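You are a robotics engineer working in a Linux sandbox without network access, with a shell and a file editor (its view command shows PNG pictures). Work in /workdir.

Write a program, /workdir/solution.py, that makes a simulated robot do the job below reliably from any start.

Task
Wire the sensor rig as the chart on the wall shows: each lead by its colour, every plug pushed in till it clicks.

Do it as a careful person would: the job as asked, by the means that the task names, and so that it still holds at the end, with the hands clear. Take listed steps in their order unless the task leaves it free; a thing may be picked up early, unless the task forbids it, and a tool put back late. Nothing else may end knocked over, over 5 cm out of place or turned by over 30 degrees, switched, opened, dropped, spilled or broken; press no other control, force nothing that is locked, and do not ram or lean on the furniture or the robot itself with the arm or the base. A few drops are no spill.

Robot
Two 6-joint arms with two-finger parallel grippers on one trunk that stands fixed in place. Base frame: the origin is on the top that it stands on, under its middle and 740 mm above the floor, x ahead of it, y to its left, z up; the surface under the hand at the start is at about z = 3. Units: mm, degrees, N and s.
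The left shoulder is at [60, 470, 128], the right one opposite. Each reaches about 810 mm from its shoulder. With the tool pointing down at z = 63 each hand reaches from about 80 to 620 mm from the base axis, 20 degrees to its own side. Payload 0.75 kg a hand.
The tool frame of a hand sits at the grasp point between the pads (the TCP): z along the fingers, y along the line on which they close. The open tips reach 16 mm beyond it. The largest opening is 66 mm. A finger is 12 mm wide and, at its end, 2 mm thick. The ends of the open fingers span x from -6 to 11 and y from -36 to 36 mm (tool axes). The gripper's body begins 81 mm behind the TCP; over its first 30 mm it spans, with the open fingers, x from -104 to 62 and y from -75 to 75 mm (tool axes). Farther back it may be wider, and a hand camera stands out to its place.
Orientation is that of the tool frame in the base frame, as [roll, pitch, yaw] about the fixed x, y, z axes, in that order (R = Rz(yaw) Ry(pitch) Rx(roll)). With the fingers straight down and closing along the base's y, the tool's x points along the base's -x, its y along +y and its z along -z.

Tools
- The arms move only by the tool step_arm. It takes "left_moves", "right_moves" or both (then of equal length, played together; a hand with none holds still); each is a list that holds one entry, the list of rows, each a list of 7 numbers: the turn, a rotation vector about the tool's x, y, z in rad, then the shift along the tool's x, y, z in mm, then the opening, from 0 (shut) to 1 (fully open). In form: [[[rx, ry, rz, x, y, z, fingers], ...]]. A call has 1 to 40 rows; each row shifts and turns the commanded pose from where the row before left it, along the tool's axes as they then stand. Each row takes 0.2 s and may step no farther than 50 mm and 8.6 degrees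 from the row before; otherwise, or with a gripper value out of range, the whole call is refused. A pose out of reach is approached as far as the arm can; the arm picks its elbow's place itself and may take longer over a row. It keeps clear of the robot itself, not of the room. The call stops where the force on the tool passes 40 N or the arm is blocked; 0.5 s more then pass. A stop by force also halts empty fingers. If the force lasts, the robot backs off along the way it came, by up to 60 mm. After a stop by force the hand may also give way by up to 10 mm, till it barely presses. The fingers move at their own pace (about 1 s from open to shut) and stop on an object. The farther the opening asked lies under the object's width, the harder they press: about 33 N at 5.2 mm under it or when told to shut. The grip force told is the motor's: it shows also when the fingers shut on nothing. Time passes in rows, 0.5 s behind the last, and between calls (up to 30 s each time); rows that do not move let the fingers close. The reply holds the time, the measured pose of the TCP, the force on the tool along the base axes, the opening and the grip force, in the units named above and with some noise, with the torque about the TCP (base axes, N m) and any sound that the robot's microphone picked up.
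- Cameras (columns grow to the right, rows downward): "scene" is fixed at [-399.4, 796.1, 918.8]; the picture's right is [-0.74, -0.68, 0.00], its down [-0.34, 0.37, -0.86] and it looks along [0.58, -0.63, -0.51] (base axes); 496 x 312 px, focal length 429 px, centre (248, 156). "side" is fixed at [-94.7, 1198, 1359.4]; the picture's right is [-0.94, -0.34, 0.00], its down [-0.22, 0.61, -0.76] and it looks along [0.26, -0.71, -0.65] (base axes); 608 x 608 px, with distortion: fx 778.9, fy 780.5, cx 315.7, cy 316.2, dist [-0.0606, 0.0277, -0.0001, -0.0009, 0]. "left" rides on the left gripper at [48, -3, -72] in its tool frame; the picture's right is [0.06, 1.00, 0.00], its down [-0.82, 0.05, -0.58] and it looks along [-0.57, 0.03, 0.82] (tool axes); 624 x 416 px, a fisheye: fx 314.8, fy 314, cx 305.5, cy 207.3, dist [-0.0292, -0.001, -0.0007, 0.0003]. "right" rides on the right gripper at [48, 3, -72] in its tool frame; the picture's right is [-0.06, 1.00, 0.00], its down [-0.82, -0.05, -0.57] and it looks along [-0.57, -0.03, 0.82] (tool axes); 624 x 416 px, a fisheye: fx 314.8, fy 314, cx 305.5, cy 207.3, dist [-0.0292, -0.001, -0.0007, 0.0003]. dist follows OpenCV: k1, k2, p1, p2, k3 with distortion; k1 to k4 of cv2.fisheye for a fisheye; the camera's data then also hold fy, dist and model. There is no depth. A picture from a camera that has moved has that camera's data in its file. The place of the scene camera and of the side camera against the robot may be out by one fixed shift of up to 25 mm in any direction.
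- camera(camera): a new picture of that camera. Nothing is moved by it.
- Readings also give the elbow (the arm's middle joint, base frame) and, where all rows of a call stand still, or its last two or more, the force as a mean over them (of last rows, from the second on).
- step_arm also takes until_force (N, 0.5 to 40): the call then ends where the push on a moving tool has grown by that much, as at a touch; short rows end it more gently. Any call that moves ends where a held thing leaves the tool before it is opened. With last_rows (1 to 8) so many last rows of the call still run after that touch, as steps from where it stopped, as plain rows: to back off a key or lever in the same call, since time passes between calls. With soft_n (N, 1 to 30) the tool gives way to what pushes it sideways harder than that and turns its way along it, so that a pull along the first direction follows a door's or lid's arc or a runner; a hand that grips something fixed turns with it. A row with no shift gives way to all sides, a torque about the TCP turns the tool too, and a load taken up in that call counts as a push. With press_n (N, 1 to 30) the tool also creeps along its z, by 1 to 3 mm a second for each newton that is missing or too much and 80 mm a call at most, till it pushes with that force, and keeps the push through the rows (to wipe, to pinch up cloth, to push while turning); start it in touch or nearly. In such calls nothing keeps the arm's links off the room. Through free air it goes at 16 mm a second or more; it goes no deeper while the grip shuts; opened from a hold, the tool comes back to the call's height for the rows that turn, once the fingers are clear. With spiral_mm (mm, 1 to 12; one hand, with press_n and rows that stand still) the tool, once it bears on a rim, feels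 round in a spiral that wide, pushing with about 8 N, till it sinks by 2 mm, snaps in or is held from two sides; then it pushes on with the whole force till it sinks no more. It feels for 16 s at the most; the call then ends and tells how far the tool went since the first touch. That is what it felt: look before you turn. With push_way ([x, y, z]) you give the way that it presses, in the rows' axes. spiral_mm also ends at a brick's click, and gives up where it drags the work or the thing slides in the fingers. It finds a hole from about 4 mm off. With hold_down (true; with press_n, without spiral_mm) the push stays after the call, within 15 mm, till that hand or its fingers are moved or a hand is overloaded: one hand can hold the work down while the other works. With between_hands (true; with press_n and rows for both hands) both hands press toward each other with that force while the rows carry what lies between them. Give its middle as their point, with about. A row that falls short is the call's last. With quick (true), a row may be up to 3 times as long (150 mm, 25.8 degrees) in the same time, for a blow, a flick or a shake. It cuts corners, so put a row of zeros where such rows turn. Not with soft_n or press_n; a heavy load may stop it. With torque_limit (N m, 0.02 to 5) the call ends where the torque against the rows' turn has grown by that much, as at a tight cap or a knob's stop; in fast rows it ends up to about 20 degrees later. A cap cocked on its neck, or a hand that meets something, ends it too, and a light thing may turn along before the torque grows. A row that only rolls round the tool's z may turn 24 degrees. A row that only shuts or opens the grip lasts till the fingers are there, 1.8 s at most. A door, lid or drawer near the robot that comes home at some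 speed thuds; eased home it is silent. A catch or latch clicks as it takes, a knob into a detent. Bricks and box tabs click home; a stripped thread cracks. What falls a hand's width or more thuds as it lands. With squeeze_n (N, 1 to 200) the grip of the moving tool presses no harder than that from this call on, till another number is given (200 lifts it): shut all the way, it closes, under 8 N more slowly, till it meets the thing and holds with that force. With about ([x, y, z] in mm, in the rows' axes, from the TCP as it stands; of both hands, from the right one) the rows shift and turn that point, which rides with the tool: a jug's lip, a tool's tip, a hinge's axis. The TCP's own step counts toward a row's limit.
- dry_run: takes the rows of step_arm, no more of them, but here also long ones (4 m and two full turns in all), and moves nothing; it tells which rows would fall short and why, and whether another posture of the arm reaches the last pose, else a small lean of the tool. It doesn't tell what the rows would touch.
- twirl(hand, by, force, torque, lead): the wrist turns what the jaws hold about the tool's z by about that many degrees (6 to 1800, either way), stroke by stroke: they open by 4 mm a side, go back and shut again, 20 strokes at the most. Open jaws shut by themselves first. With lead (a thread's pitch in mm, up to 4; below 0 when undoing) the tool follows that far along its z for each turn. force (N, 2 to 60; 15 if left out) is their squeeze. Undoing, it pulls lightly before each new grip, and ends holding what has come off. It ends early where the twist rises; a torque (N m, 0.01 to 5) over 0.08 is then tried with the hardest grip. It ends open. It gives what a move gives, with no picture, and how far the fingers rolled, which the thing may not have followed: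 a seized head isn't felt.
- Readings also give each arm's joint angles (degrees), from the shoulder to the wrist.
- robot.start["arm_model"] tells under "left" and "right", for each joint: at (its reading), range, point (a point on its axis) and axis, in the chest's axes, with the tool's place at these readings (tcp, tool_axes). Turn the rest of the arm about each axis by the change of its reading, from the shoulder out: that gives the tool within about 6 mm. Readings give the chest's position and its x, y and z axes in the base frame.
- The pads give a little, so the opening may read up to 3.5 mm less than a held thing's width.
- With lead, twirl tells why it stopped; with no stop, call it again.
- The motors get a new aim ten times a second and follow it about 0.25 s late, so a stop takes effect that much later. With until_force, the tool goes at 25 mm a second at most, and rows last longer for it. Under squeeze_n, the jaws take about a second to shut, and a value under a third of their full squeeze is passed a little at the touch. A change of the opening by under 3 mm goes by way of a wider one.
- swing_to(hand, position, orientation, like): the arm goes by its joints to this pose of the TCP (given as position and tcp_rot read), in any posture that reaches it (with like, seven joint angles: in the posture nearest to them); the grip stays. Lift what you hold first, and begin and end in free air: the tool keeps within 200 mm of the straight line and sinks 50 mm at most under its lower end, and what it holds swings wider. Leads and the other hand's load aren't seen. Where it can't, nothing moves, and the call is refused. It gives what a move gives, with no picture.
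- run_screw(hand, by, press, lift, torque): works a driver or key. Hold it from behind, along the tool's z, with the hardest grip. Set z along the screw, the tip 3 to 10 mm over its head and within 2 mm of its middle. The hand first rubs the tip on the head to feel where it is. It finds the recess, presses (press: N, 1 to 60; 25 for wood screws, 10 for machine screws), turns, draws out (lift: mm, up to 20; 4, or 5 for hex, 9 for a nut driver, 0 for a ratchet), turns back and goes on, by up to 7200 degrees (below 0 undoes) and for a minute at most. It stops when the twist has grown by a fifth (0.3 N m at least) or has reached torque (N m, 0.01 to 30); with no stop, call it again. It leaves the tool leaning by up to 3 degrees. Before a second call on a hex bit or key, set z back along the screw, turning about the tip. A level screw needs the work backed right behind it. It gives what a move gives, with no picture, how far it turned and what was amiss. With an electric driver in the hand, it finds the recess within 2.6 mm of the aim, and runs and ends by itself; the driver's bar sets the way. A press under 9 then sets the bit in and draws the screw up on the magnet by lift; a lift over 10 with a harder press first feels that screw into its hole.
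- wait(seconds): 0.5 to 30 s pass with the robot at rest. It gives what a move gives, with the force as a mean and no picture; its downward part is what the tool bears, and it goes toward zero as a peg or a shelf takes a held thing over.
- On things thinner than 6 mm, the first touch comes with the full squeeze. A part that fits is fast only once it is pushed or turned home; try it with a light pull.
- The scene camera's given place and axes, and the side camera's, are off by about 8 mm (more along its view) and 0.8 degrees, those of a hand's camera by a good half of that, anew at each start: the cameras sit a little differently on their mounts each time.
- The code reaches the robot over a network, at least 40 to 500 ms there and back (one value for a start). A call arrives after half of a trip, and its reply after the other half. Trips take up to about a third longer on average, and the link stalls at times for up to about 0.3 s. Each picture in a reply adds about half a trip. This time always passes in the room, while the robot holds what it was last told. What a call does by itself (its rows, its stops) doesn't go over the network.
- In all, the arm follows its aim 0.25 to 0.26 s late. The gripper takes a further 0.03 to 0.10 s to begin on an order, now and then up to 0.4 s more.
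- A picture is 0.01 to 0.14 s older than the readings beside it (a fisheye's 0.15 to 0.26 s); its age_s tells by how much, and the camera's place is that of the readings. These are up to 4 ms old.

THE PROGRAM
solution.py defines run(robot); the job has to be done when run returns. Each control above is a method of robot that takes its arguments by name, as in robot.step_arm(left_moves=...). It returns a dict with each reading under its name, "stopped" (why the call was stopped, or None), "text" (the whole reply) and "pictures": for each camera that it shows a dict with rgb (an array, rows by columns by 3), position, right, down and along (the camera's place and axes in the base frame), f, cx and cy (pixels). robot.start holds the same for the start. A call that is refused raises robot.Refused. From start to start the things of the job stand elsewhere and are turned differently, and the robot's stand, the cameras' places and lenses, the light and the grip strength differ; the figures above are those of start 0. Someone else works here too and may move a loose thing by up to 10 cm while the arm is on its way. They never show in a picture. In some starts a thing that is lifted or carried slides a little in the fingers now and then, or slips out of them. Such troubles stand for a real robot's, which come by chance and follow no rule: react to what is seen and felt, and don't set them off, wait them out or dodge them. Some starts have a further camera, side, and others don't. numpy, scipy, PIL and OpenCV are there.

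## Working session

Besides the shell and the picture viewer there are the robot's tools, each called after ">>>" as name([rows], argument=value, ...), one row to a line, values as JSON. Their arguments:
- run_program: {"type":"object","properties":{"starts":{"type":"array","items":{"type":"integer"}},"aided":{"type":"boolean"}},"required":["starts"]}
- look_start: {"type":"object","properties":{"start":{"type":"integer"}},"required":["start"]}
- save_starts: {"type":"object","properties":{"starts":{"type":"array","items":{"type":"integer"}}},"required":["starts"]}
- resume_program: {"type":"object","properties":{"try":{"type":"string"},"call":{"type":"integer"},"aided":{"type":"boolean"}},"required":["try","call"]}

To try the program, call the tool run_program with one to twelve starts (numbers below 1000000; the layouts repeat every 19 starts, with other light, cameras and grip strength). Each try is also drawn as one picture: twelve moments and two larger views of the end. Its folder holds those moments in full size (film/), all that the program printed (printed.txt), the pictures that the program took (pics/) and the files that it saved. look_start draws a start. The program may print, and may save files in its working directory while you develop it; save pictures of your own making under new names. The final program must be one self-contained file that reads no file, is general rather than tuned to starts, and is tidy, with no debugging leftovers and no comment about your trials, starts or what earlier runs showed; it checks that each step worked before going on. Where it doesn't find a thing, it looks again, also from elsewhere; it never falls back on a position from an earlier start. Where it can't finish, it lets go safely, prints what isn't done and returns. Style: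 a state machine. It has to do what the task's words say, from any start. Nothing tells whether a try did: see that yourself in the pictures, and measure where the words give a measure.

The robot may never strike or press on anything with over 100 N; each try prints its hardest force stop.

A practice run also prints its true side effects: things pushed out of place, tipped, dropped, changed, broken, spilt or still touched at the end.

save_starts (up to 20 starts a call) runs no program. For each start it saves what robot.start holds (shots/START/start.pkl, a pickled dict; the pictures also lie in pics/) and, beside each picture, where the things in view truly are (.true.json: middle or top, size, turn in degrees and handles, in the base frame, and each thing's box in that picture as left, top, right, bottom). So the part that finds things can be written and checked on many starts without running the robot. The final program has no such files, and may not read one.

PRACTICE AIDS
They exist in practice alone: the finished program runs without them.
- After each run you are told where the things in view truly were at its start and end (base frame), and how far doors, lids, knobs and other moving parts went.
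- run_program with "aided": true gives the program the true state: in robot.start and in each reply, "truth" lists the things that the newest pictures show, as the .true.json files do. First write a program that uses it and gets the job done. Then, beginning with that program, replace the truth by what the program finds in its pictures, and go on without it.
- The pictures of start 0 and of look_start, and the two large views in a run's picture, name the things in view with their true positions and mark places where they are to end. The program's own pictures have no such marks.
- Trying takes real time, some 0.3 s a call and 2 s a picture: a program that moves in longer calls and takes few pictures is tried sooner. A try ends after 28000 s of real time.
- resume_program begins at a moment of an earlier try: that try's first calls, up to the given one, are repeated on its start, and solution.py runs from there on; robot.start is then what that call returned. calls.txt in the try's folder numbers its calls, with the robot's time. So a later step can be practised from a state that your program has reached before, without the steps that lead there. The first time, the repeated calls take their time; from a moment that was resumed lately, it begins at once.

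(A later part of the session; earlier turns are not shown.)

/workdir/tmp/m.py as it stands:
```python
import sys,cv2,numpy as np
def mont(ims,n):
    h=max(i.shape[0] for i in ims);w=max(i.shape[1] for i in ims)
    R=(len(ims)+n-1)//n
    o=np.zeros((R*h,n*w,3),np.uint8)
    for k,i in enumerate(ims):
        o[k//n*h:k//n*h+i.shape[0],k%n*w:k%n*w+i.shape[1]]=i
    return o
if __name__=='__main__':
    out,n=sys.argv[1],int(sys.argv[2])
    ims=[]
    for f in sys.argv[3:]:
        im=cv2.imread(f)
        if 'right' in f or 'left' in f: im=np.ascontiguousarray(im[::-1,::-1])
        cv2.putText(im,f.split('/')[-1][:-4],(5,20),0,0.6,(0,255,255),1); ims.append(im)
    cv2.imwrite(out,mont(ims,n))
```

```bash
cd /workdir && cat src/40_plugs.py
```

```text
# ---------------------------------------------------------------- seeing the plugs

@dataclass
class Plug:
    """A plug's pose has x along the plug towards its nose. fit is the share of its outline seen."""
    colour: str
    pose: Pose
    fit: float = 0.0
    blur: float = 0.0
    merit: float = 0.0
    clutter: float = 0.0

    def point(self, along):
        return self.pose.p + along * self.pose.R[:, 0]


def body_rims():
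    angles = np.arange(48) * np.pi / 24
    rims = ((0, PLUG_RADIUS), (-BODY_LENGTH, PLUG_RADIUS), (-PLUG_TAIL, REAR_RADIUS))
    return np.vstack([np.column_stack([np.full(48, x), r * np.cos(angles), r * np.sin(angles)]) for x, r in rims])


BODY_RIMS = body_rims()


def plug_outline(pose, eye, count=72):
    """Points, tangents and outward directions of the coloured body's outline, in the plug's frame."""
    sight = BODY_RIMS - pose.inverse().apply(eye)
    ahead = unit(sight.mean(0))
    right = unit(np.cross(ahead, X + 1e-3 * Z))
    plane = np.array([right, np.cross(ahead, right)])
    flat = sight @ plane.T / (sight @ ahead)[:, None]
    corners = cv2.convexHull((1000 * flat).astype(np.float32), returnPoints=False).ravel()
    following = np.roll(corners, -1)
    sides = flat[following] - flat[corners]
    lengths = np.linalg.norm(sides, axis=1)
    ends = np.r_[0, np.cumsum(lengths)]
    at = (np.arange(count) + 0.5) / count * ends[-1]
    k = np.searchsorted(ends, at) - 1
    share = ((at - ends[k]) / lengths[k])[:, None]
    along = unit(sides[k])
    out = np.column_stack([along[:, 1], -along[:, 0]])
    out *= np.sign(((flat[corners[k]] - flat.mean(0)) * out).sum(1))[:, None]
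    return BODY_RIMS[corners[k]] * (1 - share) + BODY_RIMS[following[k]] * share, along @ plane, out @ plane


def outline_contrast(view, colour, pose):
    """How well a plug at this pose matches the picture, from about 0 to 1."""
    points, _, outward = plug_outline(pose, view.pose.p, 36)
    inner, outer = view.sample(view.mended[colour], pose.apply(np.stack([points - 2 * outward, points + 2 * outward])))
    level = max(np.percentile(inner, 60), 15)
    return float(np.mean(np.minimum(inner / level, 1) - np.minimum(outer / level, 1)))


def fit_plug(view, colour, expected, spread, pivot=-15.0):
    """Fits a plug's outline. spread: how far it may be off along its x, y, z and in pitch and yaw
    about a pivot on its axis. Shading draws the outline in, so that amount is fitted as well.
    """
    middle = Pose(pivot * X, np.eye(3))

    def pose_at(x):
        return expected @ middle @ Pose(x[:3], turn(np.r_[0, x[3:5]])) @ middle.inverse()

    x, prior = np.zeros(6), np.diag(np.r_[spread, 0.15] ** -2.0)
    steps = np.diag([0.05, 0.05, 0.05, 1e-3, 1e-3])
    for reach in (4, 3, 2, 1.3, 1, 0.8):
        pose = pose_at(x)
        points, tangents, outward = plug_outline(pose, view.pose.p)
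        edges = find_edges(view, view.mended[colour], pose.apply(points), tangents @ pose.R.T,
                           outward @ pose.R.T, reach, -1)
        usable = (edges.slope > 1.5) & (edges.before > 8) & (edges.after < 0.65 * edges.before)
        if usable.sum() < 20:
            return Plug(colour, pose)
        for _ in range(2):
            misses = edges.misses(view.project(pose_at(x).apply(points)))
            J = np.column_stack([(edges.misses(view.project(pose_at(x[:5] + s).apply(points))) - misses) / s.sum()
                                 for s in steps] + [-np.ones(len(points))])
            misses = misses - 0.47 - x[5]
            weighted = J.T * robust_weights(misses, usable, 0.35) / 4
            x = x - np.linalg.solve(weighted @ J + prior, weighted @ misses + prior @ x)
    fit = np.mean(usable & (np.abs(misses) < 1))
    return Plug(colour, pose_at(x), fit, np.sqrt(np.mean(np.minimum(misses[usable] ** 2, 1))))


LYING_SPREAD = (15, 15, 1.5, 0.05, 0.5)


def find_plugs(view, colours, filled=()):
    """The loose plugs of these colours that a view shows lying in front of the rig."""
    height, width = view.grey.shape
    pixels = np.stack(np.meshgrid(np.arange(width), np.arange(height)), -1).astype(float)
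    rays = view.rays(pixels)
    distance = (LYING_Z - view.pose.p[2]) / np.minimum(rays[..., 2], -1e-3)
    places = view.pose.p + rays * distance[..., None]
    searched = (distance < 650) & (places[..., 0] < -3) & (np.abs(places[..., 1]) < 420) & view.inside(pixels, 2)
    radius = PLUG_RADIUS * view.focal[0] / distance
    plugs = []
    for colour in colours:
        coloured = is_coloured(view.mended[colour], view.grey).astype(np.uint8)
        thickness = cv2.distanceTransform(coloured, cv2.DIST_L2, 5) / radius
        labels, count = ndimage.label(searched & (thickness > 0.68))
        for label in range(1, count + 1):
            core = labels == label
            middle = places[core].mean(0)
            if thickness[core].max() > 1.7 or np.linalg.norm(places[core] - middle, axis=1).max() > 35:
                continue
            sight = unit(middle - view.pose.p)
            if any(np.linalg.norm(np.cross(SOCKETS[s] - 28 * X - view.pose.p, sight)) < 12 for s in filled):
                continue
            guesses = [Pose(middle + ahead * R[:, 0], R) for ahead in (10, 14)
                       for R in turn(np.outer(np.arange(0, 360, 15) * DEG, Z))]
            fits = [fit_plug(view, colour, max(guesses, key=lambda guess: outline_contrast(view, colour, guess)), LYING_SPREAD)]
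            fits += [fit_plug(view, colour, fits[0].pose @ Pose(-length * X, turn(np.pi * Z)), LYING_SPREAD) for length in (26, 32)]
            for fit in fits:
                fit.merit = plug_merit(view, fit)
            plugs += [fit for fit in fits if fit.fit > 0.45 and fit.merit > 0.1]
    return distinct(plugs)


def distinct(plugs):
    """The best sighting of each plug, best first."""
    kept = []
    for plug in sorted(plugs, key=lambda plug: -plug.merit):
        if all(np.linalg.norm(plug.point(GRIP_AT) - other.point(GRIP_AT)) > 22 for other in kept if other.colour == plug.colour):
            kept.append(plug)
    return kept


def plug_merit(view, plug):
    """Rates a fit: a close outline, with the lead behind the body and bare metal ahead of it."""
    probes = np.array([[plug.point(s) for s in stations]
                       for stations in ((6, 8, 10), (-8, -14, -20), -PLUG_TAIL - np.arange(3, 8, 2))])
    ahead, body, lead = view.sample(view.mended[plug.colour], probes).mean(1)
    return plug.fit - plug.blur + 0.4 * np.clip((lead - ahead) / (body + 1), -1, 1)


def find_held(view, colour, hold):
    """The plug in the fingers, which may have slid or tipped from the hold; None if it does not show."""
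    middle = Pose(GRIP_AT * X, np.eye(3))
    guesses = [view.tool @ hold @ middle @ Pose(np.array([along, 0, up]), turn(tip * DEG * Y)) @ middle.inverse()
               for along in range(-12, 13, 4) for up in (-6, -3, 0, 3, 6) for tip in range(-30, 31, 15)]
    best = max(guesses, key=lambda guess: outline_contrast(view, colour, guess))
    fits = [fit_plug(view, colour, guess, (5, 1.5, 5, 0.2, 0.06)) for guess in (view.tool @ hold, best)]
    plug = fits[1] if fits[1].fit > fits[0].fit + 0.08 else fits[0]
    return plug if plug.fit > 0.38 else None


def find_in_socket(view, colour, socket):
    """The plug that sticks in a socket, however deep; None if none shows."""
    guesses = [Pose(SOCKETS[socket] - (SEATED_RIM + proud) * X, np.eye(3)) for proud in (0, 3, 6, 9)]
    best = max(guesses, key=lambda guess: outline_contrast(view, colour, guess))
    plug = fit_plug(view, colour, best, (4, 0.5, 0.3, 0.05, 0.05), pivot=SEATED_RIM + 3)
    return plug if plug.fit > 0.55 else None


def leads_at(views, points):
    """Which of a 2-d array of points all the views show in the same lead's colour."""
    shown = [[is_coloured(view.sample(view.chroma[colour], points), view.sample(view.grey, points))
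              for view in views] for colour in HUES]
    return np.all(shown, axis=1).any(0)
```

```bash
cd /workdir && cat src/50_arm.py src/60_planning.py; cat tmp/debug.py; cat tmp/p.sh tmp/t23.py
```

```text
# ---------------------------------------------------------------- moving an arm

class Setback(Exception):
    """A step did not work out, but may be tried again."""


class Arm:
    """Moves an arm to true poses, making up for its calibration and its soft, sticky joints."""
    HALF_BAND = np.array([0.17, 0.85, 0.5, 0.15, 0.2, 0.2]) * DEG
    STIFFNESS = np.array([75, 160, 237, 70, 70, 20]) * 1000.0
    LONGEST_REACH = 585.0

    def __init__(self, robot, side, calibration):
        self.robot, self.side, self.calibration = robot, side, calibration
        self.chain = calibration.chains[side]
        self.opening = 1.0
        self.calibrated = False
        self.clicked = self.popped = False
        self._read(robot.start)
        self._forget_command()

    def _read(self, reply):
        self.reply = reply
        self.gap = reply[self.side + "_finger_gap"]
        self._listen(reply)
        guess = np.radians(reply[self.side + "_joint angles"])[self.chain.used]
        self.q = self.chain.solve(read_pose(reply, self.side), guess)[0]

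    def _listen(self, reply):
        """A plug clicks as it latches and pops as it is pulled out."""
        heard = str(reply.get("heard"))
        self.clicked |= "snap" in heard or "click" in heard
        self.popped |= "pop" in heard

    def _forget_command(self):
        """slack: where each joint stands in its dead band. leaning: the joints' wind-up in a push."""
        self.target, self.slack, self.leaning = self.q, np.zeros(6), np.zeros(6)

    @property
    def pose(self):
        return self.calibration.tool(self.side, self.q)

    @property
    def force(self):
        return self.calibration.base.R @ self.reply[self.side + "_wrist_force"]

    @property
    def holding(self):
        return self.opening == 0 and 11.5 < self.gap < 16

    def strain(self, goal):
        """Zero for an easy pose, more near full stretch or with a straight wrist, inf out of reach."""
        q, miss = self.calibration.joints(self.side, goal, self.chain.home)
        points = self.chain.links(q)[2]
        reach = np.linalg.norm(points[4] - points[1])
        if miss > 1 or reach > self.LONGEST_REACH:
            return np.inf
        return max(0, reach - self.LONGEST_REACH + 25) / 25 + max(0, 15 - abs(q[4]) / DEG) / 4

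    def joints(self, goal, near):
        q, miss = self.calibration.joints(self.side, goal, near)
        if miss > 2:
            raise Setback("a pose is out of reach")
        return q

    def row(self, command, step):
        return [*map(float, command.R.T @ step[3:]), *map(float, command.R.T @ step[:3]), self.opening]

    def send(self, rows, rest):
        rows = rows + [[0.0] * 6 + [self.opening]] * rest
        for first in range(0, len(rows), 40):
            try:
                self._read(self.robot.step_arm(**{self.side + "_moves": [rows[first:first + 40]]}))
            except self.robot.Refused as refusal:
                raise Setback(f"a move was refused: {refusal}") from None
            if self.reply["stopped"]:
                self._forget_command()
                raise Setback(self.reply["stopped"])

    def path_through(self, goals, stride):
        """Joint angles along straight lines through the goals, slowing down at the end."""
        path, pose, q = [], self.pose, self.q
        for goal in goals:
            step = pose.step_to(goal)
            count = int(max(np.linalg.norm(step[:3]) / stride, np.linalg.norm(step[3:]) / (7 * DEG))) + 1
            shares = np.arange(1, count + 1) / count
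            if goal is goals[-1]:
                shares = np.r_[shares[:-1], 1 - 0.25 / count, 1]
            for share in shares:
                q = self.joints(pose.nudged(share * step), q)
                path.append(q)
            pose = goal
        return path

    def move(self, *goals, stride=35):
        """Runs through the goals; a joint that turns back gets its dead band added."""
        rows, q, slack = [], self.q, self.slack
        command = self.chain.pose(q + slack * self.HALF_BAND)
        for target in self.path_through(goals, stride):
            slack, q = np.clip(slack + (target - q) / (0.03 * DEG), -1, 1), target
            step = command.step_to(self.chain.pose(q + slack * self.HALF_BAND))
            parts = int(max(np.linalg.norm(step[:3]) / 48, np.linalg.norm(step[3:]) / (8.3 * DEG))) + 1
            for _ in range(parts):
                rows.append(self.row(command, step / parts))
                command = command.nudged(step / parts)
        self.send(rows, 2)
        self.target, self.slack = q, slack

    def edge(self, goal, gain=0.5):
        """A small step on to the goal that also makes up a share of the last step's miss."""
        offset = self.slack * self.HALF_BAND
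        last = self.chain.pose(self.target + offset)
        command = last.nudged(gain * last.step_to(self.chain.pose(self.q + offset)))
        self.target = self.joints(goal, self.q)
        self.send([self.row(command, command.step_to(self.chain.pose(self.target + offset)))], 1)

    def lean(self, force, steer):
        """Winds the joints up to push with a force, and nudges the tool by steer."""
        to_base = self.calibration.base.R.T
        J = self.chain.jacobian(self.q)
        leaning = J[:3].T @ (to_base @ force) / self.STIFFNESS
        step = J @ (leaning - self.leaning) + np.kron(np.eye(2), to_base) @ steer
        self.leaning = leaning
        parts = int(np.linalg.norm(step[:3]) / 10) + 1
        self.send([self.row(self.chain.pose(self.q), step / parts)] * parts, 2)

    def relax(self):
        if self.leaning.any():
            self.lean(np.zeros(3), np.zeros(6))
            self._forget_command()

    def set_gap(self, gap):
        self.opening = float(gap / FULL_GAP)
        self.send([], 4)

    def look(self, filled=(), match=0):
        """A picture with its true pose. With match, at least so many sockets must be recognised."""
        reply = self.robot.camera(camera=self.side)
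        self._listen(reply)
        view, calibration = View(reply["pictures"][self.side]), self.calibration
        self.q = self.chain.solve(view.reported @ calibration.mounts[self.side].inverse(), self.q)[0]
        locate(view, calibration, self.side, self.q, self.gap, filled, match)
        return view


def locate(view, calibration, side, q, gap, filled=(), match=0):
    """Sets a view's true pose from the rig's face, if that shows, and improves the calibration."""
    to_tool = calibration.mount(side).inverse()
    expected, covariance = calibration.expect(side, q)
    view.pose = expected
    view.tool = expected @ to_tool
    if match:
        count, pose = match_sockets(view, covariance)
        if count < match:
            return
        view.pose, view.tool = pose, pose @ to_tool
    sighting = fit_face(view, covariance, gap, filled)
    if sighting is None:
        view.pose = expected
    else:
        calibration.add_sighting(side, q, *sighting)
        view.located = True
    view.tool = view.pose @ calibration.mount(side).inverse()


# ---------------------------------------------------------------- planning

PITCH = 32 * DEG
GRASP_GAP = 26.0
CARRY_Z = 76.0


def hand_points():
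    """Points on the fingers, the gripper's body and its two cameras, in the tool frame."""
    sections = ((16.5, -2.5, 7.7, 1.5), (-10, -7, 14, 9.5), (-38, -12, 21, 35), (-70, -17, 28, 42))
    fingers = [(x, sign * (0.5 * GRASP_GAP + y), z) for z, far, near, thickness in sections
               for x in (far, near) for y in (0, thickness) for sign in (-1, 1)]
    blocks = (((-30, 30), (-75, -25, 25, 75), (-81, -140)), ((-104, -60), (-25, 25), (-81, -130)),
              ((35, 62), (-15, 15), (-60, -95)))
    return np.array(fingers + [point for block in blocks for point in itertools.product(*block)], float)


HAND_POINTS = hand_points()


def collides(tool, filled):
    """Whether the hand would touch the bench, the rig, the wall or a plug that is in."""
    x, y, z = tool.apply(HAND_POINTS).T
    hit = (z < MAT_Z + 10) & (HAND_POINTS[:, 2] < -20) | (x > WALL_X - 15)
    hit |= (np.abs(y) < 285) & (x > -4) & (z < 102)
    hit |= (np.abs(np.abs(y) - 195) < 80) & (x > 12) & (z < 176)
    for socket in filled:
        hit |= (x > -48) & (np.hypot(y - SOCKETS[socket, 1], z - SOCKETS[socket, 2]) < 11)
    return bool(hit.any())


def can_come_down(tool, filled):
    """Whether the hand gets there from above, without turning its back on the rig."""
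    return tool.R[1, 1] > np.cos(110 * DEG) and not any(collides(tool.shifted(h * Z), filled) for h in range(0, 61, 12))


def centred(hold):
    """The hold once the closing fingers have brought the round plug to their middle plane."""
    ahead, left = unit(hold.R[:, 0] * (X + Z)), np.sign(hold.R[1, 1]) * Y
    return Pose(hold.p * (X + Z), np.column_stack([ahead, left, np.cross(ahead, left)]))


def make_hold(pitch, roll=0.0, backward=False, along=GRIP_AT, depth=6.0):
    """A plug's pose in the tool frame, with the fingertips reaching depth mm past its axis."""
    R = attitude(0, pitch)
    tip = np.array([-5, 0, 0.45 * GRASP_GAP * abs(np.sin(roll)) - depth])
    tool = Pose(along * X, turn(np.pi * backward * Z) @ turn(roll * X)) @ Pose(tip - R @ TIP_NEAR, R)
    return tool.inverse()


def grasp_pose(plug_pose, hold):
    """The tool's pose for a hold, kept off the mat."""
    tool = plug_pose @ hold.inverse()
    lowest = tool.apply(HAND_POINTS)[:, 2].min()
    return tool.shifted(max(0, MAT_Z + 1.2 - lowest) * Z)


def plug_at_socket(socket, distance, R):
    """A plug's pose with its nose that far in front of a socket."""
    return Pose(SOCKETS[socket] - distance * X - NOSE_REACH * R[:, 0], R)


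def plan_insertion(arm, hold, socket, filled):
    """The cost and the plug's axes for the best way to push it in with this hold."""
    best = np.inf, None
    for roll in sorted(range(-35, 36, 7), key=abs):
        cost = abs(roll) / 14
        if cost >= best[0]:
            break
        R = turn(roll * DEG * X)
        tool = plug_at_socket(socket, SEATED_RIM - NOSE_REACH, R) @ hold.inverse()
        if tool.R[0, 0] < 0 and not collides(tool, filled):
            best = min(best, (cost + arm.strain(tool), R), key=lambda option: option[0])
    return best


@dataclass
class Grasp:
    arm: Arm
    pitch: float
    roll: float
    backward: bool
    cost: float

    def hold(self, **options):
        return make_hold(self.pitch, self.roll, self.backward, **options)


RELAY_COST = 12.0


def plan_grasp(arms, plug, socket, filled):
    """The best way to take a plug: one that serves to push it in, else one to lay it down anew."""
    options = [Grasp(arm, pitch * DEG, roll * DEG, backward,
                     abs(pitch - PITCH / DEG) / 6 + abs(roll) / 4 + 8 * (not arm.calibrated) + RELAY_COST * backward)
               for arm in arms for pitch in (32, 27, 22, 37, 42, 10, 0, -15) for roll in (0, -7, 7, -14, 14)
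               for backward in (False, True)]
    best = None
    for grasp in sorted(options, key=lambda option: option.cost):
        if best and grasp.cost >= best.cost:
            break
        tool = grasp_pose(plug.pose, grasp.hold())
        if not can_come_down(tool, filled):
            continue
        grasp.cost += grasp.arm.strain(tool)
        if np.isfinite(grasp.cost) and not grasp.backward:
            grasp.cost += min(RELAY_COST, plan_insertion(grasp.arm, centred(grasp.hold()), socket, filled)[0])
        if grasp.cost < (best.cost if best else np.inf):
            best = grasp
    return best


def clutter(view, plug_pose):
    """The share of the ground right beside a plug on which leads show."""
    points = np.array([[(GRIP_AT + x, y, -4.5) for x in range(-8, 9, 2)] for y in (-19, -16, -13, -10, 10, 13, 16, 19)])
    return float(leads_at([view], plug_pose.apply(points)).mean())


def backward_of(tool):
    """The level direction in which the hand backs away from its fingertips."""
    return np.cross(Z, unit(tool.R[:, 1] * (X + Y)))


def ways_in(grasp, plug, views, filled):
    """Ways to get the fingers round a plug, those on which no lead lies under the fingertips first.

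    A way is the tool's pose at the plug, the fingers' gap, and how far behind that pose they come down.
    """
    ways = []
    for along, gap, back in itertools.product((0, 5, -3), (GRASP_GAP, 22), (0, 12, 24, 36, 48)):
        tool = grasp_pose(plug.pose, grasp.hold(along=GRIP_AT + along))
        landing = tool.shifted(back * backward_of(tool))
        if not can_come_down(landing, filled):
            continue
        tips = landing.apply(np.array([(x, sign * y, TIP_NEAR[2]) for x in (-5, -1, 3, 7, 11) for sign in (-1, 1)
                                       for y in np.linspace(10.5, 0.5 * gap + 3, 3)]))
        heights = np.arange(0, 51, 5.0)
        blocked = leads_at(views, tips + heights[:, None, None] * Z).mean(1) @ np.where(heights > 5, 1, 0.3)
        ways.append((blocked + back / 300 + 0.1 * (back > 0) + abs(along) / 60 + 0.05 * (gap < GRASP_GAP), (tool, gap, back)))
    return [way for _, way in sorted(ways, key=lambda option: option[0])]


def lead_course(ends):
    """Points along the likely course of a lead between two plugs' poses, seen from above."""
    (a, b), (back_a, back_b) = [end.apply(-PLUG_TAIL * X)[:2] for end in ends], [-end.R[:2, 0] for end in ends]
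    t, pull = np.linspace(0, 1, 61)[:, None], np.arange(40, 300, 10.0)[:, None, None]
    courses = ((1 - t) ** 3 * a + 3 * (1 - t) ** 2 * t * (a + pull * back_a)
               + 3 * (1 - t) * t ** 2 * (b + pull * back_b) + t ** 3 * b)
    lengths = np.linalg.norm(np.diff(courses, axis=1), axis=2).sum(1)
    return courses[np.abs(lengths - LEAD_LENGTH).argmin()]


def order_tasks(plugs, wiring, filled):
    """Rates each plug and socket as the next task, by how far leads will be in the way from then on."""
    @functools.cache
    def hanging(colour, moved):
        """The course of a lead that has an end in a socket, and how much each point of it hinders."""
        sockets = [s for s in (*filled, *dict(moved).values()) if wiring[s] == colour]
        ends = [Pose(SOCKETS[s] - SEATED_RIM * X, np.eye(3)) for s in sockets]
        ends += [plug.pose for n, plug in enumerate(plugs) if plug.colour == colour and n not in dict(moved)]
        course = lead_course(ends[:2] if len(ends) > 1 else [ends[0], ends[0].shifted(-100 * X)])
        course = course if len(sockets) == 2 else course[:45]
        return course, 4 + 8 * np.exp(-((course[:, 0] + 40) / 60) ** 2)

    @functools.cache
    def hindrance(colour, moved, n, socket):
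        if not moved and all(wiring[s] != colour for s in filled):
            return 0.0
        course, weight = hanging(colour, moved)
        at_plug, at_socket = [np.max(weight * np.exp(-np.sum((course - place[:2]) ** 2, axis=1) / 32 ** 2))
                              for place in (plugs[n].point(GRIP_AT - 8), SOCKETS[socket] - 65 * X)]
        return at_plug + 0.5 * at_socket * (colour != plugs[n].colour)

    @functools.cache
    def travel(n, socket):
        """Long ways cost, and so does twisting the lead over itself."""
        plug, y = plugs[n], SOCKETS[socket, 1]
        twisted = any((mate.pose.p[1] - plug.pose.p[1]) * (SOCKETS[s, 1] - y) < 0 for mate in plugs for s in wiring
                      if mate.colour == wiring[s] == plug.colour and s not in filled)
        return ((plug.pose.p[1] - y) / 200) ** 2 + 1.5 * twisted

    def costs(done):
        moved = {colour: frozenset(task for task in done if wiring[task[1]] == colour) for colour in HUES}
        ends_in = Counter(wiring[s] for s in (*filled, *dict(done).values()))
        half_done = {colour for colour in HUES if ends_in[colour] == 1}
        return {(n, socket): sum(hindrance(colour, moved[colour], n, socket) for colour in HUES)
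                + travel(n, socket) + 0.7 * len(half_done - {plug.colour}) + rest(done | {(n, socket)})
                for n, plug in enumerate(plugs) if n not in dict(done) for socket in wiring
                if wiring[socket] == plug.colour and socket not in filled and socket not in dict(done).values()}

    @functools.cache
    def rest(done):
        return min(costs(done).values(), default=0.0)

    return [(cost, plugs[n], socket) for (n, socket), cost in costs(frozenset()).items()]


def plan_lay_down(arm, hold, socket, filled, views):
    """A free place on the mat where the held plug can be laid so that it is easy to take again."""
    now = arm.pose @ hold
    options = []
    for x, y, yaw in itertools.product((-90, -120, -150), range(-220, 221, 20), range(-90, 91, 30)):
        pose = Pose(np.array([x, y, LYING_Z]), turn(yaw * DEG * Z))
        around = np.array([[(u, v, -4.5) for u in range(-35, 21, 5)] for v in range(-21, 22, 3)])
        crowding = max(leads_at([view], pose.apply(around)).mean() for view in views)
        under_lead = any(abs(y - SOCKETS[s, 1]) < 25 for s in filled)
        distance = np.linalg.norm(pose.p - now.p) + 0.5 * abs(y - SOCKETS[socket, 1])
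        options.append((30 * crowding + 2 * under_lead + abs(yaw) / 20 + distance / 80 + 3 * (y > 190), pose))
    for _, pose in sorted(options, key=lambda option: option[0]):
        tool = grasp_pose(pose, hold)
        if can_come_down(tool, filled) and np.isfinite(arm.strain(tool)):
            return tool
    return None




import pickle,time,builtins
np.set_printoptions(precision=1,suppress=True,linewidth=200)
LOG=open('log.txt','w')
def log(*a): builtins.print(*a,file=LOG,flush=True)
def print(*a): log('!!',*a);builtins.print(*a)
REC=[];JOB=[]
def _wrap(name):
    f=getattr(Job,name)
    def g(self):
        JOB[:]=[self]
        try: return f(self)
        finally:
            a=self.arm;x=''
            if name=='survey' and self.grasp and self.socket not in self.filled: G=self.grasp;x=f'{self.plug.colour} {self.plug.pose.p} h{heading(self.plug.pose.R[:,0])/DEG:.0f} -> {self.socket} {G.arm.side} p{G.pitch/DEG:.0f} r{G.roll/DEG:.0f} b{G.backward:d} c{G.cost:.1f}'
            if name=='approach': x=f'{self.plug.pose.p} tilt {self.plug.pose.R[2,0]/DEG:.0f} fit {self.plug.fit:.2f} clutter {self.plug.clutter:.2f}'
            if name=='take': x=f'gap {a.gap} hold {self.hold and self.hold.p}'
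            if name in('line_up','push') and self.hold is not None and getattr(self,'axes',None) is not None: x=f'entry {self.entry()} bias {self.bias} hold {self.hold.p} pitch {np.arcsin(a.pose.R[0,2])/DEG:.0f} roll {np.arcsin(self.axes[2,1])/DEG:.0f} F {getattr(a,"peak",0):.0f}'
            if name=='read_chart': x=str(self.wiring)
            if name=='find_rig': x=str([r['located'] for r in REC])+str(self.calibration.x[:3])
            if name not in('release',): log(f'{a.reply["clock"]:.0f}s pic{len(REC)}',name,x)
    g.__name__=name
    setattr(Job,name,g)
for n in 'find_rig read_chart survey approach take line_up push release lay_down press_home inspect recover let_go give_up'.split(): _wrap(n)
_lower=Job.lower
def lower(self,tool,back=0):
    _lower(self,tool,back);e=tool.R.T@(self.arm.pose.p-tool.p)
    if back or np.abs(e).max()>2.5: log('# back',back,'gap',round(self.arm.opening*66),'err',e)
Job.lower=lower
_lean=Arm.lean
def lean(self,force,steer):
    if force.any(): self.peak=force[0]
    return _lean(self,force,steer)
Arm.lean=lean
_read=Arm._read
def read(self,r):
    if r.get('heard') and r['heard']!='snap': log('heard',r['heard'],r['clock'])
    return _read(self,r)
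Arm._read=read
_fis=find_in_socket
def find_in_socket(view,colour,socket):
    p=_fis(view,colour,socket);log('  in socket',socket,p and (np.round(p.pose.p[0]+SEATED_RIM,1).item(),round(float(p.fit),2)));return p
_look=Arm.look
def look(self,filled=(),match=0):
    cam=self.robot.camera
    class Spy:
        def camera(s,**k):
            s.r=cam(**k);return s.r
    robot=self.robot;self.robot=spy=Spy()
    try: v=_look(self,filled,match)
    finally: self.robot=robot
    REC.append(dict(pic=spy.r['pictures'][self.side],truth=spy.r.get('truth'),side=self.side,q=self.q,gap=self.gap,filled=tuple(filled),match=match,pose=(v.pose.p,v.pose.R),tool=(v.tool.p,v.tool.R),located=v.located))
    return v
Arm.look=look
def run(robot):
    try: Job(robot).run()
    finally:
        for r in REC: r['pic']={k:x for k,x in r['pic'].items() if k!='rgb'}
        pickle.dump(REC,open('rec.pkl','wb'))
# usage: p.sh run ncols idx...   (1-based 'pic' numbers of the log)
r=$1;n=$2;shift;shift;F=()
for i in "$@"; do F+=($(ls runs/${r}*/pics/*.png | grep -v '/000_' | sed -n ${i}p)); done
python3 tmp/m.py tmp/a.png $n "${F[@]}"
import glob,pickle,time,sys,json
for f in sorted(glob.glob('src/[1-7]*.py')): exec(open(f).read())
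from PIL import Image
np.set_printoptions(precision=2,suppress=True,linewidth=170)
def load(run):
    R=pickle.load(open(f'{run}/rec.pkl','rb'))
    files=sorted(f for f in glob.glob(f'{run}/pics/*.png') if not f.split('/')[-1].startswith('000_'))
    return R,files
def view_of(R,files,i):
    r=R[i];pic=dict(r['pic']);pic['rgb']=np.array(Image.open(files[i]).convert('RGB'))
    v=View(pic);v.pose=Pose(*r['pose']);v.tool=Pose(*r['tool']);v.located=r['located'];return v
if __name__=='__main__':
    R,files=load(sys.argv[1]);print(len(R),len(files))
    c=Chart()
    for i in range(5,10):
        v=view_of(R,files,i);c.add(v,66);print(i,len(read_words(v)),list(read_labels(v,66)),c.wiring())
    for sockets in (HUB_PORTS, DEVICES): print(np.array([[c.likeness((colour, sockets), socket) for socket in sockets] for colour in HUES]))
```

```bash
cd /workdir && cat src/10_geometry.py; python3 tmp/s.py 017 | uniq | cut -c1-220 | head -70
```

```text
"""Wires the sensor rig as the chart on the wall shows.

A hand camera finds the rig, and the rig's face then serves as a calibration target for the
arm and its camera. The chart is read by matching its words to the labels on the rig. Each
plug is then found, picked up, measured in the fingers, lined up with its socket and pushed home.

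Unless said otherwise, places are in the rig's frame: the origin is on the bench under the
middle of the hub's face, x goes into the rig, y to the left and z up. Units: mm, N, radians.
"""
import contextlib
import copy
import functools
import itertools
from collections import Counter, defaultdict
from dataclasses import dataclass

import cv2
import numpy as np
from scipy import ndimage
from scipy.spatial.transform import Rotation

X, Y, Z = np.eye(3)
DEG = np.pi / 180

# The rig: where the search for it begins (base frame), and its face.
RIG_GUESS = (500, -200)
SOCKETS = np.array([[0, y, 53.0] for y in (240, 150, 67.5, 22.5, -22.5, -67.5, -150, -240)])
HUB_PORTS = (2, 3, 4, 5)
DEVICES = (0, 1, 6, 7)
HOLE_RADIUS, RING_INNER, RING_OUTER = 4.8, 7.6, 10.5
LABEL_BOTTOM, LABEL_TOP = 73.0, 93.0

# A plug. Its place is the middle of the front rim of its coloured body.
HUES = {"blue": 220, "green": 135, "yellow": 54, "orange": 20}
PLUG_RADIUS, REAR_RADIUS = 7.45, 4.1
BODY_LENGTH, TAPER_LENGTH = 22.4, 10.5
PLUG_TAIL = BODY_LENGTH + TAPER_LENGTH
LEAD_LENGTH = 370.0
NOSE_REACH = 22.0
SEATED_RIM = 11.5
GRIP_AT = -14.0
MAT_Z = 3.0
LYING_Z = MAT_Z + 7.5

# Corners of a finger in the tool frame; y counts outward from the finger's inner face.
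TIP_NEAR, TIP_FAR = np.array([7.7, 0, 16.5]), np.array([-2.45, 0, 16.6])
FINGER_FAR, FINGER_NEAR = np.array([-9.25, 0, -25]), np.array([14.0, 9.3, -10])
TIP_THICKNESS = 1.3
FULL_GAP = 66.0


# ---------------------------------------------------------------- geometry

def unit(v):
    return v / np.linalg.norm(v, axis=-1, keepdims=True)


def turn(rotvec):
    return Rotation.from_rotvec(rotvec).as_matrix()


def rotvec_of(R):
    return Rotation.from_matrix(R).as_rotvec()


def nearest_rotation(M):
    u, _, vt = np.linalg.svd(M)
    return u @ vt


def axes_along(direction):
    """Axes with x along the direction and y level."""
    left = unit(np.cross(Z, direction))
    return np.column_stack([direction, left, np.cross(direction, left)])


def heading(direction):
    return float(np.arctan2(direction[1], direction[0]))


def attitude(yaw, pitch, roll=0.0):
    """Tool axes with the fingers down, pitched forward, rolled about the heading and yawed."""
    return turn(yaw * Z) @ turn(roll * X) @ turn(-pitch * Y) @ np.diag([-1.0, 1.0, -1.0])


def grid(origin, across, down, width, height):
    return (origin + np.arange(width)[None, :, None] * across
            + np.arange(height)[:, None, None] * down)


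@dataclass
class Pose:
    p: np.ndarray
    R: np.ndarray

    def __matmul__(self, other):
        return Pose(self.p + self.R @ other.p, self.R @ other.R)

    def inverse(self):
        return Pose(-self.R.T @ self.p, self.R.T)

    def apply(self, points):
        return points @ self.R.T + self.p

    def shifted(self, shift):
        return Pose(self.p + shift, self.R)

    def nudged(self, step):
        """Shifted by step[:3] and turned about its own origin by step[3:]."""
        return Pose(self.p + step[:3], turn(step[3:]) @ self.R)

    def step_to(self, other):
        return np.r_[other.p - self.p, rotvec_of(other.R @ self.R.T)]


class View:
    """A fisheye picture, white-balanced, with the pose of its camera."""

    def __init__(self, picture):
        self.focal = np.array([picture["f"], picture.get("fy", picture["f"])])
        self.centre = np.array([picture["cx"], picture["cy"]])
        self.dist = np.asarray(picture["dist"], float)
        axes = np.column_stack([picture["right"], picture["down"], picture["along"]])
        self.reported = Pose(np.asarray(picture["position"], float), nearest_rotation(axes))
        self.pose = self.reported
        self.tool = None
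        self.located = False
        rgb = np.asarray(picture["rgb"], np.float32)
        sample = rgb[::3, ::3].reshape(-1, 3)
        level = sample.mean(1)
        neutral = (level > 70) & (level < 235) & (np.ptp(sample, axis=1) < 0.3 * level)
        if neutral.sum() > 50:
            rgb = rgb / np.median(sample[neutral] / level[neutral, None], axis=0)
        self.rgb = rgb
        self.grey = rgb.mean(2)

    def chroma(self):
        return {colour: chroma(self.rgb, colour) for colour in HUES}

    def mended(self):
        """Each colour's strength, carried on under the leads of other colours that cross it."""
        size = int(np.clip(3400 / (self.pose.p[2] - LYING_Z), 9, 37)) | 1
        disc, margin = [cv2.getStructuringElement(cv2.MORPH_ELLIPSE, (n, n)) for n in (size, 5 + size // 20 * 2)]
        mended = {}
        for colour, own in self.chroma.items():
            others = np.max([self.chroma[other] for other in HUES if other != colour], axis=0)
            covered = cv2.dilate(is_coloured(others, self.grey).astype(np.uint8), margin)
            mended[colour] = np.where(covered, cv2.morphologyEx(own, cv2.MORPH_CLOSE, disc), own)
        return mended

    def _stretch(self, angle):
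        a2, k = angle * angle, self.dist
        return 1 + a2 * (k[0] + a2 * (k[1] + a2 * (k[2] + a2 * k[3])))

    def project(self, points, pose=None):
        pose = pose or self.pose
        q = (points - pose.p) @ pose.R
        radius = np.hypot(q[..., 0], q[..., 1]) + 1e-9
        angle = np.minimum(np.arctan2(radius, q[..., 2]), 1.5)
        return q[..., :2] * (angle * self._stretch(angle) / radius)[..., None] * self.focal + self.centre

    def rays(self, pixels):
        m = (pixels - self.centre) / self.focal
        radius = np.hypot(m[..., 0], m[..., 1]) + 1e-12
        angle = radius
        for _ in range(8):
            angle = radius / self._stretch(angle)
        own = np.concatenate([m * (np.sin(angle) / radius)[..., None], np.cos(angle)[..., None]], -1)
        return own @ self.pose.R.T

    def inside(self, pixels, margin=5):
        height, width = self.grey.shape
        in_lens = np.linalg.norm((pixels - self.centre) / self.focal, axis=-1) < 0.97
        return (in_lens & (pixels[..., 0] > margin) & (pixels[..., 0] < width - 1 - margin)
                & (pixels[..., 1] > margin) & (pixels[..., 1] < height - 1 - margin))

    def sample(self, image, points):
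        """The image's values at a 2-d array of points in space."""
        pixels = self.project(points).astype(np.float32)
        return cv2.remap(image, pixels[..., 0], pixels[..., 1], cv2.INTER_LINEAR)

    def pose_jacobian(self, points, pose):
        """The points' pixels and how they move when the camera's pose is nudged."""
        pixels = self.project(points, pose)
        steps = np.diag([0.05] * 3 + [1e-4] * 3)
        columns = [(self.project(points, pose.nudged(s)) - pixels) / s.sum() for s in steps]
        return pixels, np.stack(columns, -1)


def chroma(rgb, colour):
    """How strongly each pixel shows a lead's colour; greys and other hues give zero."""
    a = rgb[..., 0] - 0.5 * (rgb[..., 1] + rgb[..., 2])
    b = 0.866 * (rgb[..., 1] - rgb[..., 2])
    cos, sin = np.cos(HUES[colour] * DEG), np.sin(HUES[colour] * DEG)
    along, across = a * cos + b * sin, np.abs(b * cos - a * sin)
    return np.maximum(along - 2.5 * np.maximum(across - 0.2 * along - 3, 0), 0).astype(np.float32)


def is_coloured(strength, grey):
    return strength > np.maximum(12, 0.3 * grey)


@dataclass
class Edges:
    pixels: np.ndarray
    normals: np.ndarray
    slope: np.ndarray
    before: np.ndarray
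    after: np.ndarray

    def misses(self, pixels):
        return ((pixels - self.pixels) * self.normals).sum(-1)


def find_edges(view, image, points, tangents, outward, reach, rising):
    """Searches across an outline, up to reach mm each way, for the steepest step in the image.

    rising is +1 where the image grows brighter outward and -1 where it grows darker.
    """
    start = view.project(points)
    along = unit(view.project(points + 0.1 * tangents) - start + 1e-9)
    normals = np.column_stack([along[:, 1], -along[:, 0]])
    scale = ((view.project(points + outward) - start) * normals).sum(1)
    normals *= np.where(scale < 0, -1, 1)[:, None]
    span = np.maximum(reach * np.abs(scale), 1.5)
    offsets = np.arange(-np.ceil(span.max()) - 3, np.ceil(span.max()) + 3.1, 0.5)
    line = (start[:, None] + normals[:, None] * offsets[None, :, None]).astype(np.float32)
    profile = cv2.remap(image, line[..., 0], line[..., 1], cv2.INTER_LINEAR, borderMode=cv2.BORDER_REPLICATE)
    slope = 2 * np.reshape(rising, (-1, 1)) * ndimage.gaussian_filter1d(profile, 1.5, axis=1, order=1)
    peak = (slope >= np.roll(slope, 1, 1)) & (slope > np.roll(slope, -1, 1))
    near = np.abs(offsets) <= span[:, None]
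    merit = slope * peak * near * np.exp(-0.5 * (offsets / span[:, None]) ** 2)
    rows = np.arange(len(points))
    k = merit[:, 4:-4].argmax(1) + 4
    left, top, right = slope[rows, k - 1], slope[rows, k], slope[rows, k + 1]
    fine = np.clip(0.5 * (left - right) / np.minimum(left - 2 * top + right, -1e-6), -1, 1)
    pixels = start + normals * (offsets[k] + 0.5 * fine)[:, None]
    valid = (merit[rows, k] > 0) & view.inside(pixels)
    return Edges(pixels, normals, top * valid, profile[rows, k - 4], profile[rows, k + 4])


def robust_weights(misses, usable, least=0.3):
    spread = max(least, 1.5 * np.median(np.abs(misses[usable])))
    return usable / (1 + 0.5 * (misses / spread) ** 2) ** 2 / spread ** 2


== runs/017_start23
 find_rig pic5 read_chart pic6
pic7 b(-112,159) h-3>2 r c0.0 f0.96 g13.8 P[9.8 -0.5 2.1]F18
pic12 b(-107,245) h31>1 r c0.0 f0.94 g13.1 P[10.2 -0.6 0.6]F18
pic17 y(-88,118) h2>0 r c1.0 f0.96 g14.1 P[9.5 -0.8 1.2]F16
pic22 y(-86,29) h-14>3 r c0.0 f0.94 g13.0 P[10.2 -0.4 1.6]F20
pic27 g(-131,-30) h-20>4 r c0.0 f0.96 g13.9 P[10. -0.8 2.1]F23
pic32 o(-75,-170) h-25>5 r c0.0 f0.96 g13.9 P[9.4 0.2 3.]F20
pic37 o(-112,-248) h-32>6 r c0.0 f0.94 g13.1 P[10.5 0.2 2.7]F26
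pic42 g(-155,-128) h-54>7 r c0.0 f0.94 g13.1 P[11.6 0.4 2.6]F28
pic46 survey 1:1.2 0:0.8 2:0.1 4:0.3 3:0.1 4:0.3 3:None 5:0.5 7:0.4 6:0.5 2:-0.6 1:2.2 0:None inspect <The rig is wired as the chart shows.>
== runs/017_start25
 find_rig pic5 read_chart pic6
pic7 b(-102,87) h-30>2 r c0.0 f0.96 g14.0 P[9.5 -0.1 0.6]F16
pic12 b(-59,162) h-16>1 r c0.0 f0.94 g13.0 L[-1.7, 0.2, -3.9] P[10. 0.1 3.2]F23
pic17 y(-184,14) h-0>0 r c0.8 f0.94 g14.0 <push: no click with the nose -1 mm in> P[-46.9 -3.9 18.2]F8 P[10.7 -0.7 -0.2]F13
pic24 y(-180,-59) h-60>3 r c0.0 f0.94 g13.2 P[10.6 -0.5 1.5]F20
pic33 g(-114,-119) h-20>7 r c0.0 f0.94 g13.2 L[-0.9, -1.6, -0.4] P[10.3 0.3 2.9]F26
pic38 g(-82,97) h73>4 r c0.0 f0.94 <approach: the plug is not where it was seen> recover let_go
pic41 o(-70,-74) h6>5 r c0.0 f0.94 g13.6 P[10.5 -0.8 2.]F20
pic46 o(-64,-158) h2>6 r c0.3 f0.94 g13.1 P[9.8 0.1 2.5]F23
pic51 g(-84,95) h75>4 r c0.0 f0.94 <approach: the plug is not where it was seen> recover let_go
pic54 g(-84,96) h75>4 r c0.0 f0.90 <approach: the plug is not where it was seen> recover let_go
pic57 g(-84,95) h75>4 r c0.0 f0.93 <approach: the plug is not where it was seen> recover let_go
pic60 g(-84,95) h75>4 r c0.0 f0.92 <approach: the plug is not where it was seen> recover let_go
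pic63 g(-84,95) h75>4 r c0.0 f0.90 <approach: the plug is not where it was seen> recover let_go
pic66 g(-84,95) h74>4 r c0.0 f0.96 <approach: the plug is not where it was seen> recover let_go
pic69 g(-84,95) h75>4 r c0.0 f0.90 <approach: the plug is not where it was seen> recover let_go
pic72 g(-84,95) h75>4 r c0.0 f0.89 <approach: the plug is not where it was seen> recover let_go
pic75 g(-84,95) h75>4 r c0.0 f0.93 <approach: the plug is not where it was seen> recover let_go
pic78 g(-84,96) h75>4 r c0.0 f0.93 <approach: the plug is not where it was seen> recover let_go
pic84 g(-86,90) h75>4 r c0.0 f0.79 <approach: the plug is not where it was seen> recover let_go
pic87 g(-84,96) h76>4 r c0.0 f0.96 <approach: the plug is not where it was seen> recover let_go
pic90 g(-84,95) h74>4 r c0.0 f0.94 <approach: the plug is not where it was seen> recover let_go
pic93 g(-84,95) h75>4 r c0.0 f0.93 <approach: the plug is not where it was seen> recover let_go
pic96 g(-84,95) h74>4 r c0.0 f0.89 <approach: the plug is not where it was seen> recover let_go
pic99 g(-84,95) h75>4 r c0.0 f0.94 <approach: the plug is not where it was seen> recover let_go
pic102 g(-84,95) h75>4 r c0.0 f0.90 <approach: the plug is not where it was seen> recover let_go
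pic105 g(-84,95) h75>4 r c0.0 f0.94 <approach: the plug is not where it was seen> recover let_go
pic108 g(-84,95) h75>4 r c0.0 f0.88 <approach: the plug is not where it was seen> recover let_go
pic111 g(-84,95) h75>4 r c0.0 f0.94 <approach: the plug is not where it was seen> recover let_go
pic114 g(-84,95) h75>4 r c0.0 f0.89 <approach: the plug is not where it was seen> recover let_go
pic117 g(-84,95) h75>4 r c0.0 f0.93 <approach: the plug is not where it was seen> recover let_go
pic120 g(-84,95) h74>4 r c0.0 f0.93 <approach: the plug is not where it was seen> recover let_go
pic123 g(-84,95) h75>4 r c0.0 f0.92 <approach: the plug is not where it was seen> let_go give_up <Not plugged in: hub port 3>
== runs/017_start26
 find_rig pic5 read_chart pic6
pic8 g(-44,-50) h25>7 r p27 r0 b0 c0.8 f0.94 g14.2 P[10.2 0.3 3.9]F23
pic14 o(-135,-264) h-41>6 r c0.0 f0.96 g13.2 P[9.7 0.2 2.7]F23
pic19 g(-81,25) h49>4 r c0.7 f0.96 g13.7 P[8.8 -0.6 2.1]F18
pic25 b(-123,160) h-13>2 r c0.0 f0.96 g14.3 P[7.7 0.1 0.6]F16
pic31 b(-103,244) h27>1 r c0.0 f0.94 g13.1 P[9.8 -0.2 0.1]F16
pic36 y(-175,90) h5>0 r c1.0 f0.76 g13.1 P[9.3 0.1 -0.1]F16
pic42 y(-167,3) h-47>3 r c0.0 f0.94 g13.0 P[9.9 -0.4 0.8]F20
pic48 o(-130,-249) h-102>5 r c0.0 f0.76 g13.0 P[9.6 -0.3 1.7]F26
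pic52 survey 1:1.4 0:-0.1 2:-1.3 4:-0.4 3:-0.1 4:-0.4 3:-0.2 5:0.2 7:0.2 6:0.2 inspect press_home
pic57 survey 1:1.3 0:-0.1 2:-0.9 4:-0.4 3:-0.2 4:-0.5 3:-0.7 5:0.4 7:0.2 6:0.1 inspect <The rig is wired as the chart shows.>
== runs/017_start27
 find_rig pic5 read_chart pic7
pic9 g(-36,-96) h17>7 r p27 r0 b0 c0.8 f0.96 g13.9 P[9.8 -0.2 3.4]F23
pic15 g(-64,-13) h27>4 r c0.2 f0.94 g13.5 P[10.7 -0.7 2.3]F23
pic20 b(-70,176) h9>2 r c0.0 f0.96 g14.0 P[9.2 -0.7 2.5]F18
pic25 b(-84,262) h28>1 r c0.0 f0.94 g13.0 P[10.2 -0.4 0.7]F18
pic30 y(-148,123) h14>0 r c0.9 f0.94 g14.5 P[10.3 -0.7 0.6]F16
pic35 y(-126,36) h-22>3 r c0.0 f0.94 g13.2 P[10.6 -0.5 2.5]F23
pic40 o(-138,-107) h-11>5 r c0.0 f0.92 g14.1 P[10.6 -0.7 2.7]F23
pic45 o(-181,-179) h-3>6 r c0.0 f0.94 g13.2 P[10.6 -0.6 2.7]F23
pic49 survey 1:1.5 0:0.6 2:-0.5 4:-0.6 3:-0.4 4:-0.9 3:None 5:0.2 7:0.0 6:0.0 inspect <The rig is wired as the chart shows.>
== runs/017_start29
 find_rig pic5 read_chart pic6
```

```bash
cd /workdir && bash tmp/p.sh 017_start25 2 38 39 40 53 && cp tmp/a.png tmp/a1.png && bash tmp/p.sh 017_start30 2 57 58 59 60; head -50 runs/017_start30/log.txt | tail -22
```

```text
378s pic39 take gap 13.2 hold [-10.7  -0.3  19.5]
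399s pic40 line_up entry [-1.4  0.6 -0.2] bias [-0.1 -1.9  0.3] hold [-10.5  -0.3  19.3] pitch 34 roll 0 F 23
!! push: no click with the nose -1 mm in
411s pic41 push entry [-45.1  -1.6  33.4] bias [-0.1 -1.9  0.3] hold [-10.6  -0.3  19.4] pitch 36 roll 0 F 8
432s pic42 line_up entry [-1.9 -2.7 -1.2] bias [0.  0.6 0.2] hold [-10.6  -0.3  19.5] pitch 34 roll 0 F 8
!! push: no click with the nose -1 mm in
445s pic43 push entry [-46.1   1.7  29.3] bias [0.  0.6 0.2] hold [-10.8  -0.4  20. ] pitch 35 roll 0 F 8
461s pic44 line_up entry [-2.4  0.3  0.6] bias [-0.   0.3  0.1] hold [-10.3  -0.3  19.4] pitch 35 roll 0 F 8
480s pic44 push entry [ 8.7 -0.3  4.4] bias [-0.   0.3  0.1] hold [-10.3  -0.3  19.4] pitch 35 roll 0 F 20
493s pic46 survey green [-93.6 -21.6  10.2] h14 -> 4 right p32 r0 b0 c0.0
500s pic48 approach [-93.4 -21.3  10.5] tilt -1 fit 0.94 clutter 0.00
515s pic49 take gap 13.0 hold [-12.   -0.5  20.4]
532s pic50 line_up entry [-3.5  0.5  0.6] bias [ 0.  -0.2 -0.1] hold [-12.1  -0.5  20.3] pitch 33 roll 0 F 20
552s pic50 push entry [10.6 -0.8  2.9] bias [ 0.  -0.2 -0.1] hold [-12.1  -0.5  20.3] pitch 33 roll 0 F 23
566s pic52 survey yellow [-213.    87.6   10.5] h26 -> 0 right p32 r0 b0 c1.0
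574s pic54 approach [-213.4   86.4   12.2] tilt -1 fit 0.96 clutter 0.00
590s pic55 take gap 14.0 hold [-12.1  -0.1  20.6]
608s pic56 line_up entry [-2.7  0.5  0.3] bias [ 0.  -0.4 -0.2] hold [-11.9  -0.4  20.8] pitch 33 roll 14 F 23
624s pic56 push entry [ 9.6 -1.7  1.3] bias [ 0.  -0.4 -0.2] hold [-11.9  -0.4  20.8] pitch 33 roll 14 F 16
634s pic57 survey yellow [-77.7 -15.   10.5] h33 -> 3 right p32 r0 b0 c0.8
641s pic59 approach [-77.7 -15.   10.5] tilt -1 fit 0.94 clutter 0.33
!! approach: the plug is not where it was seen
```

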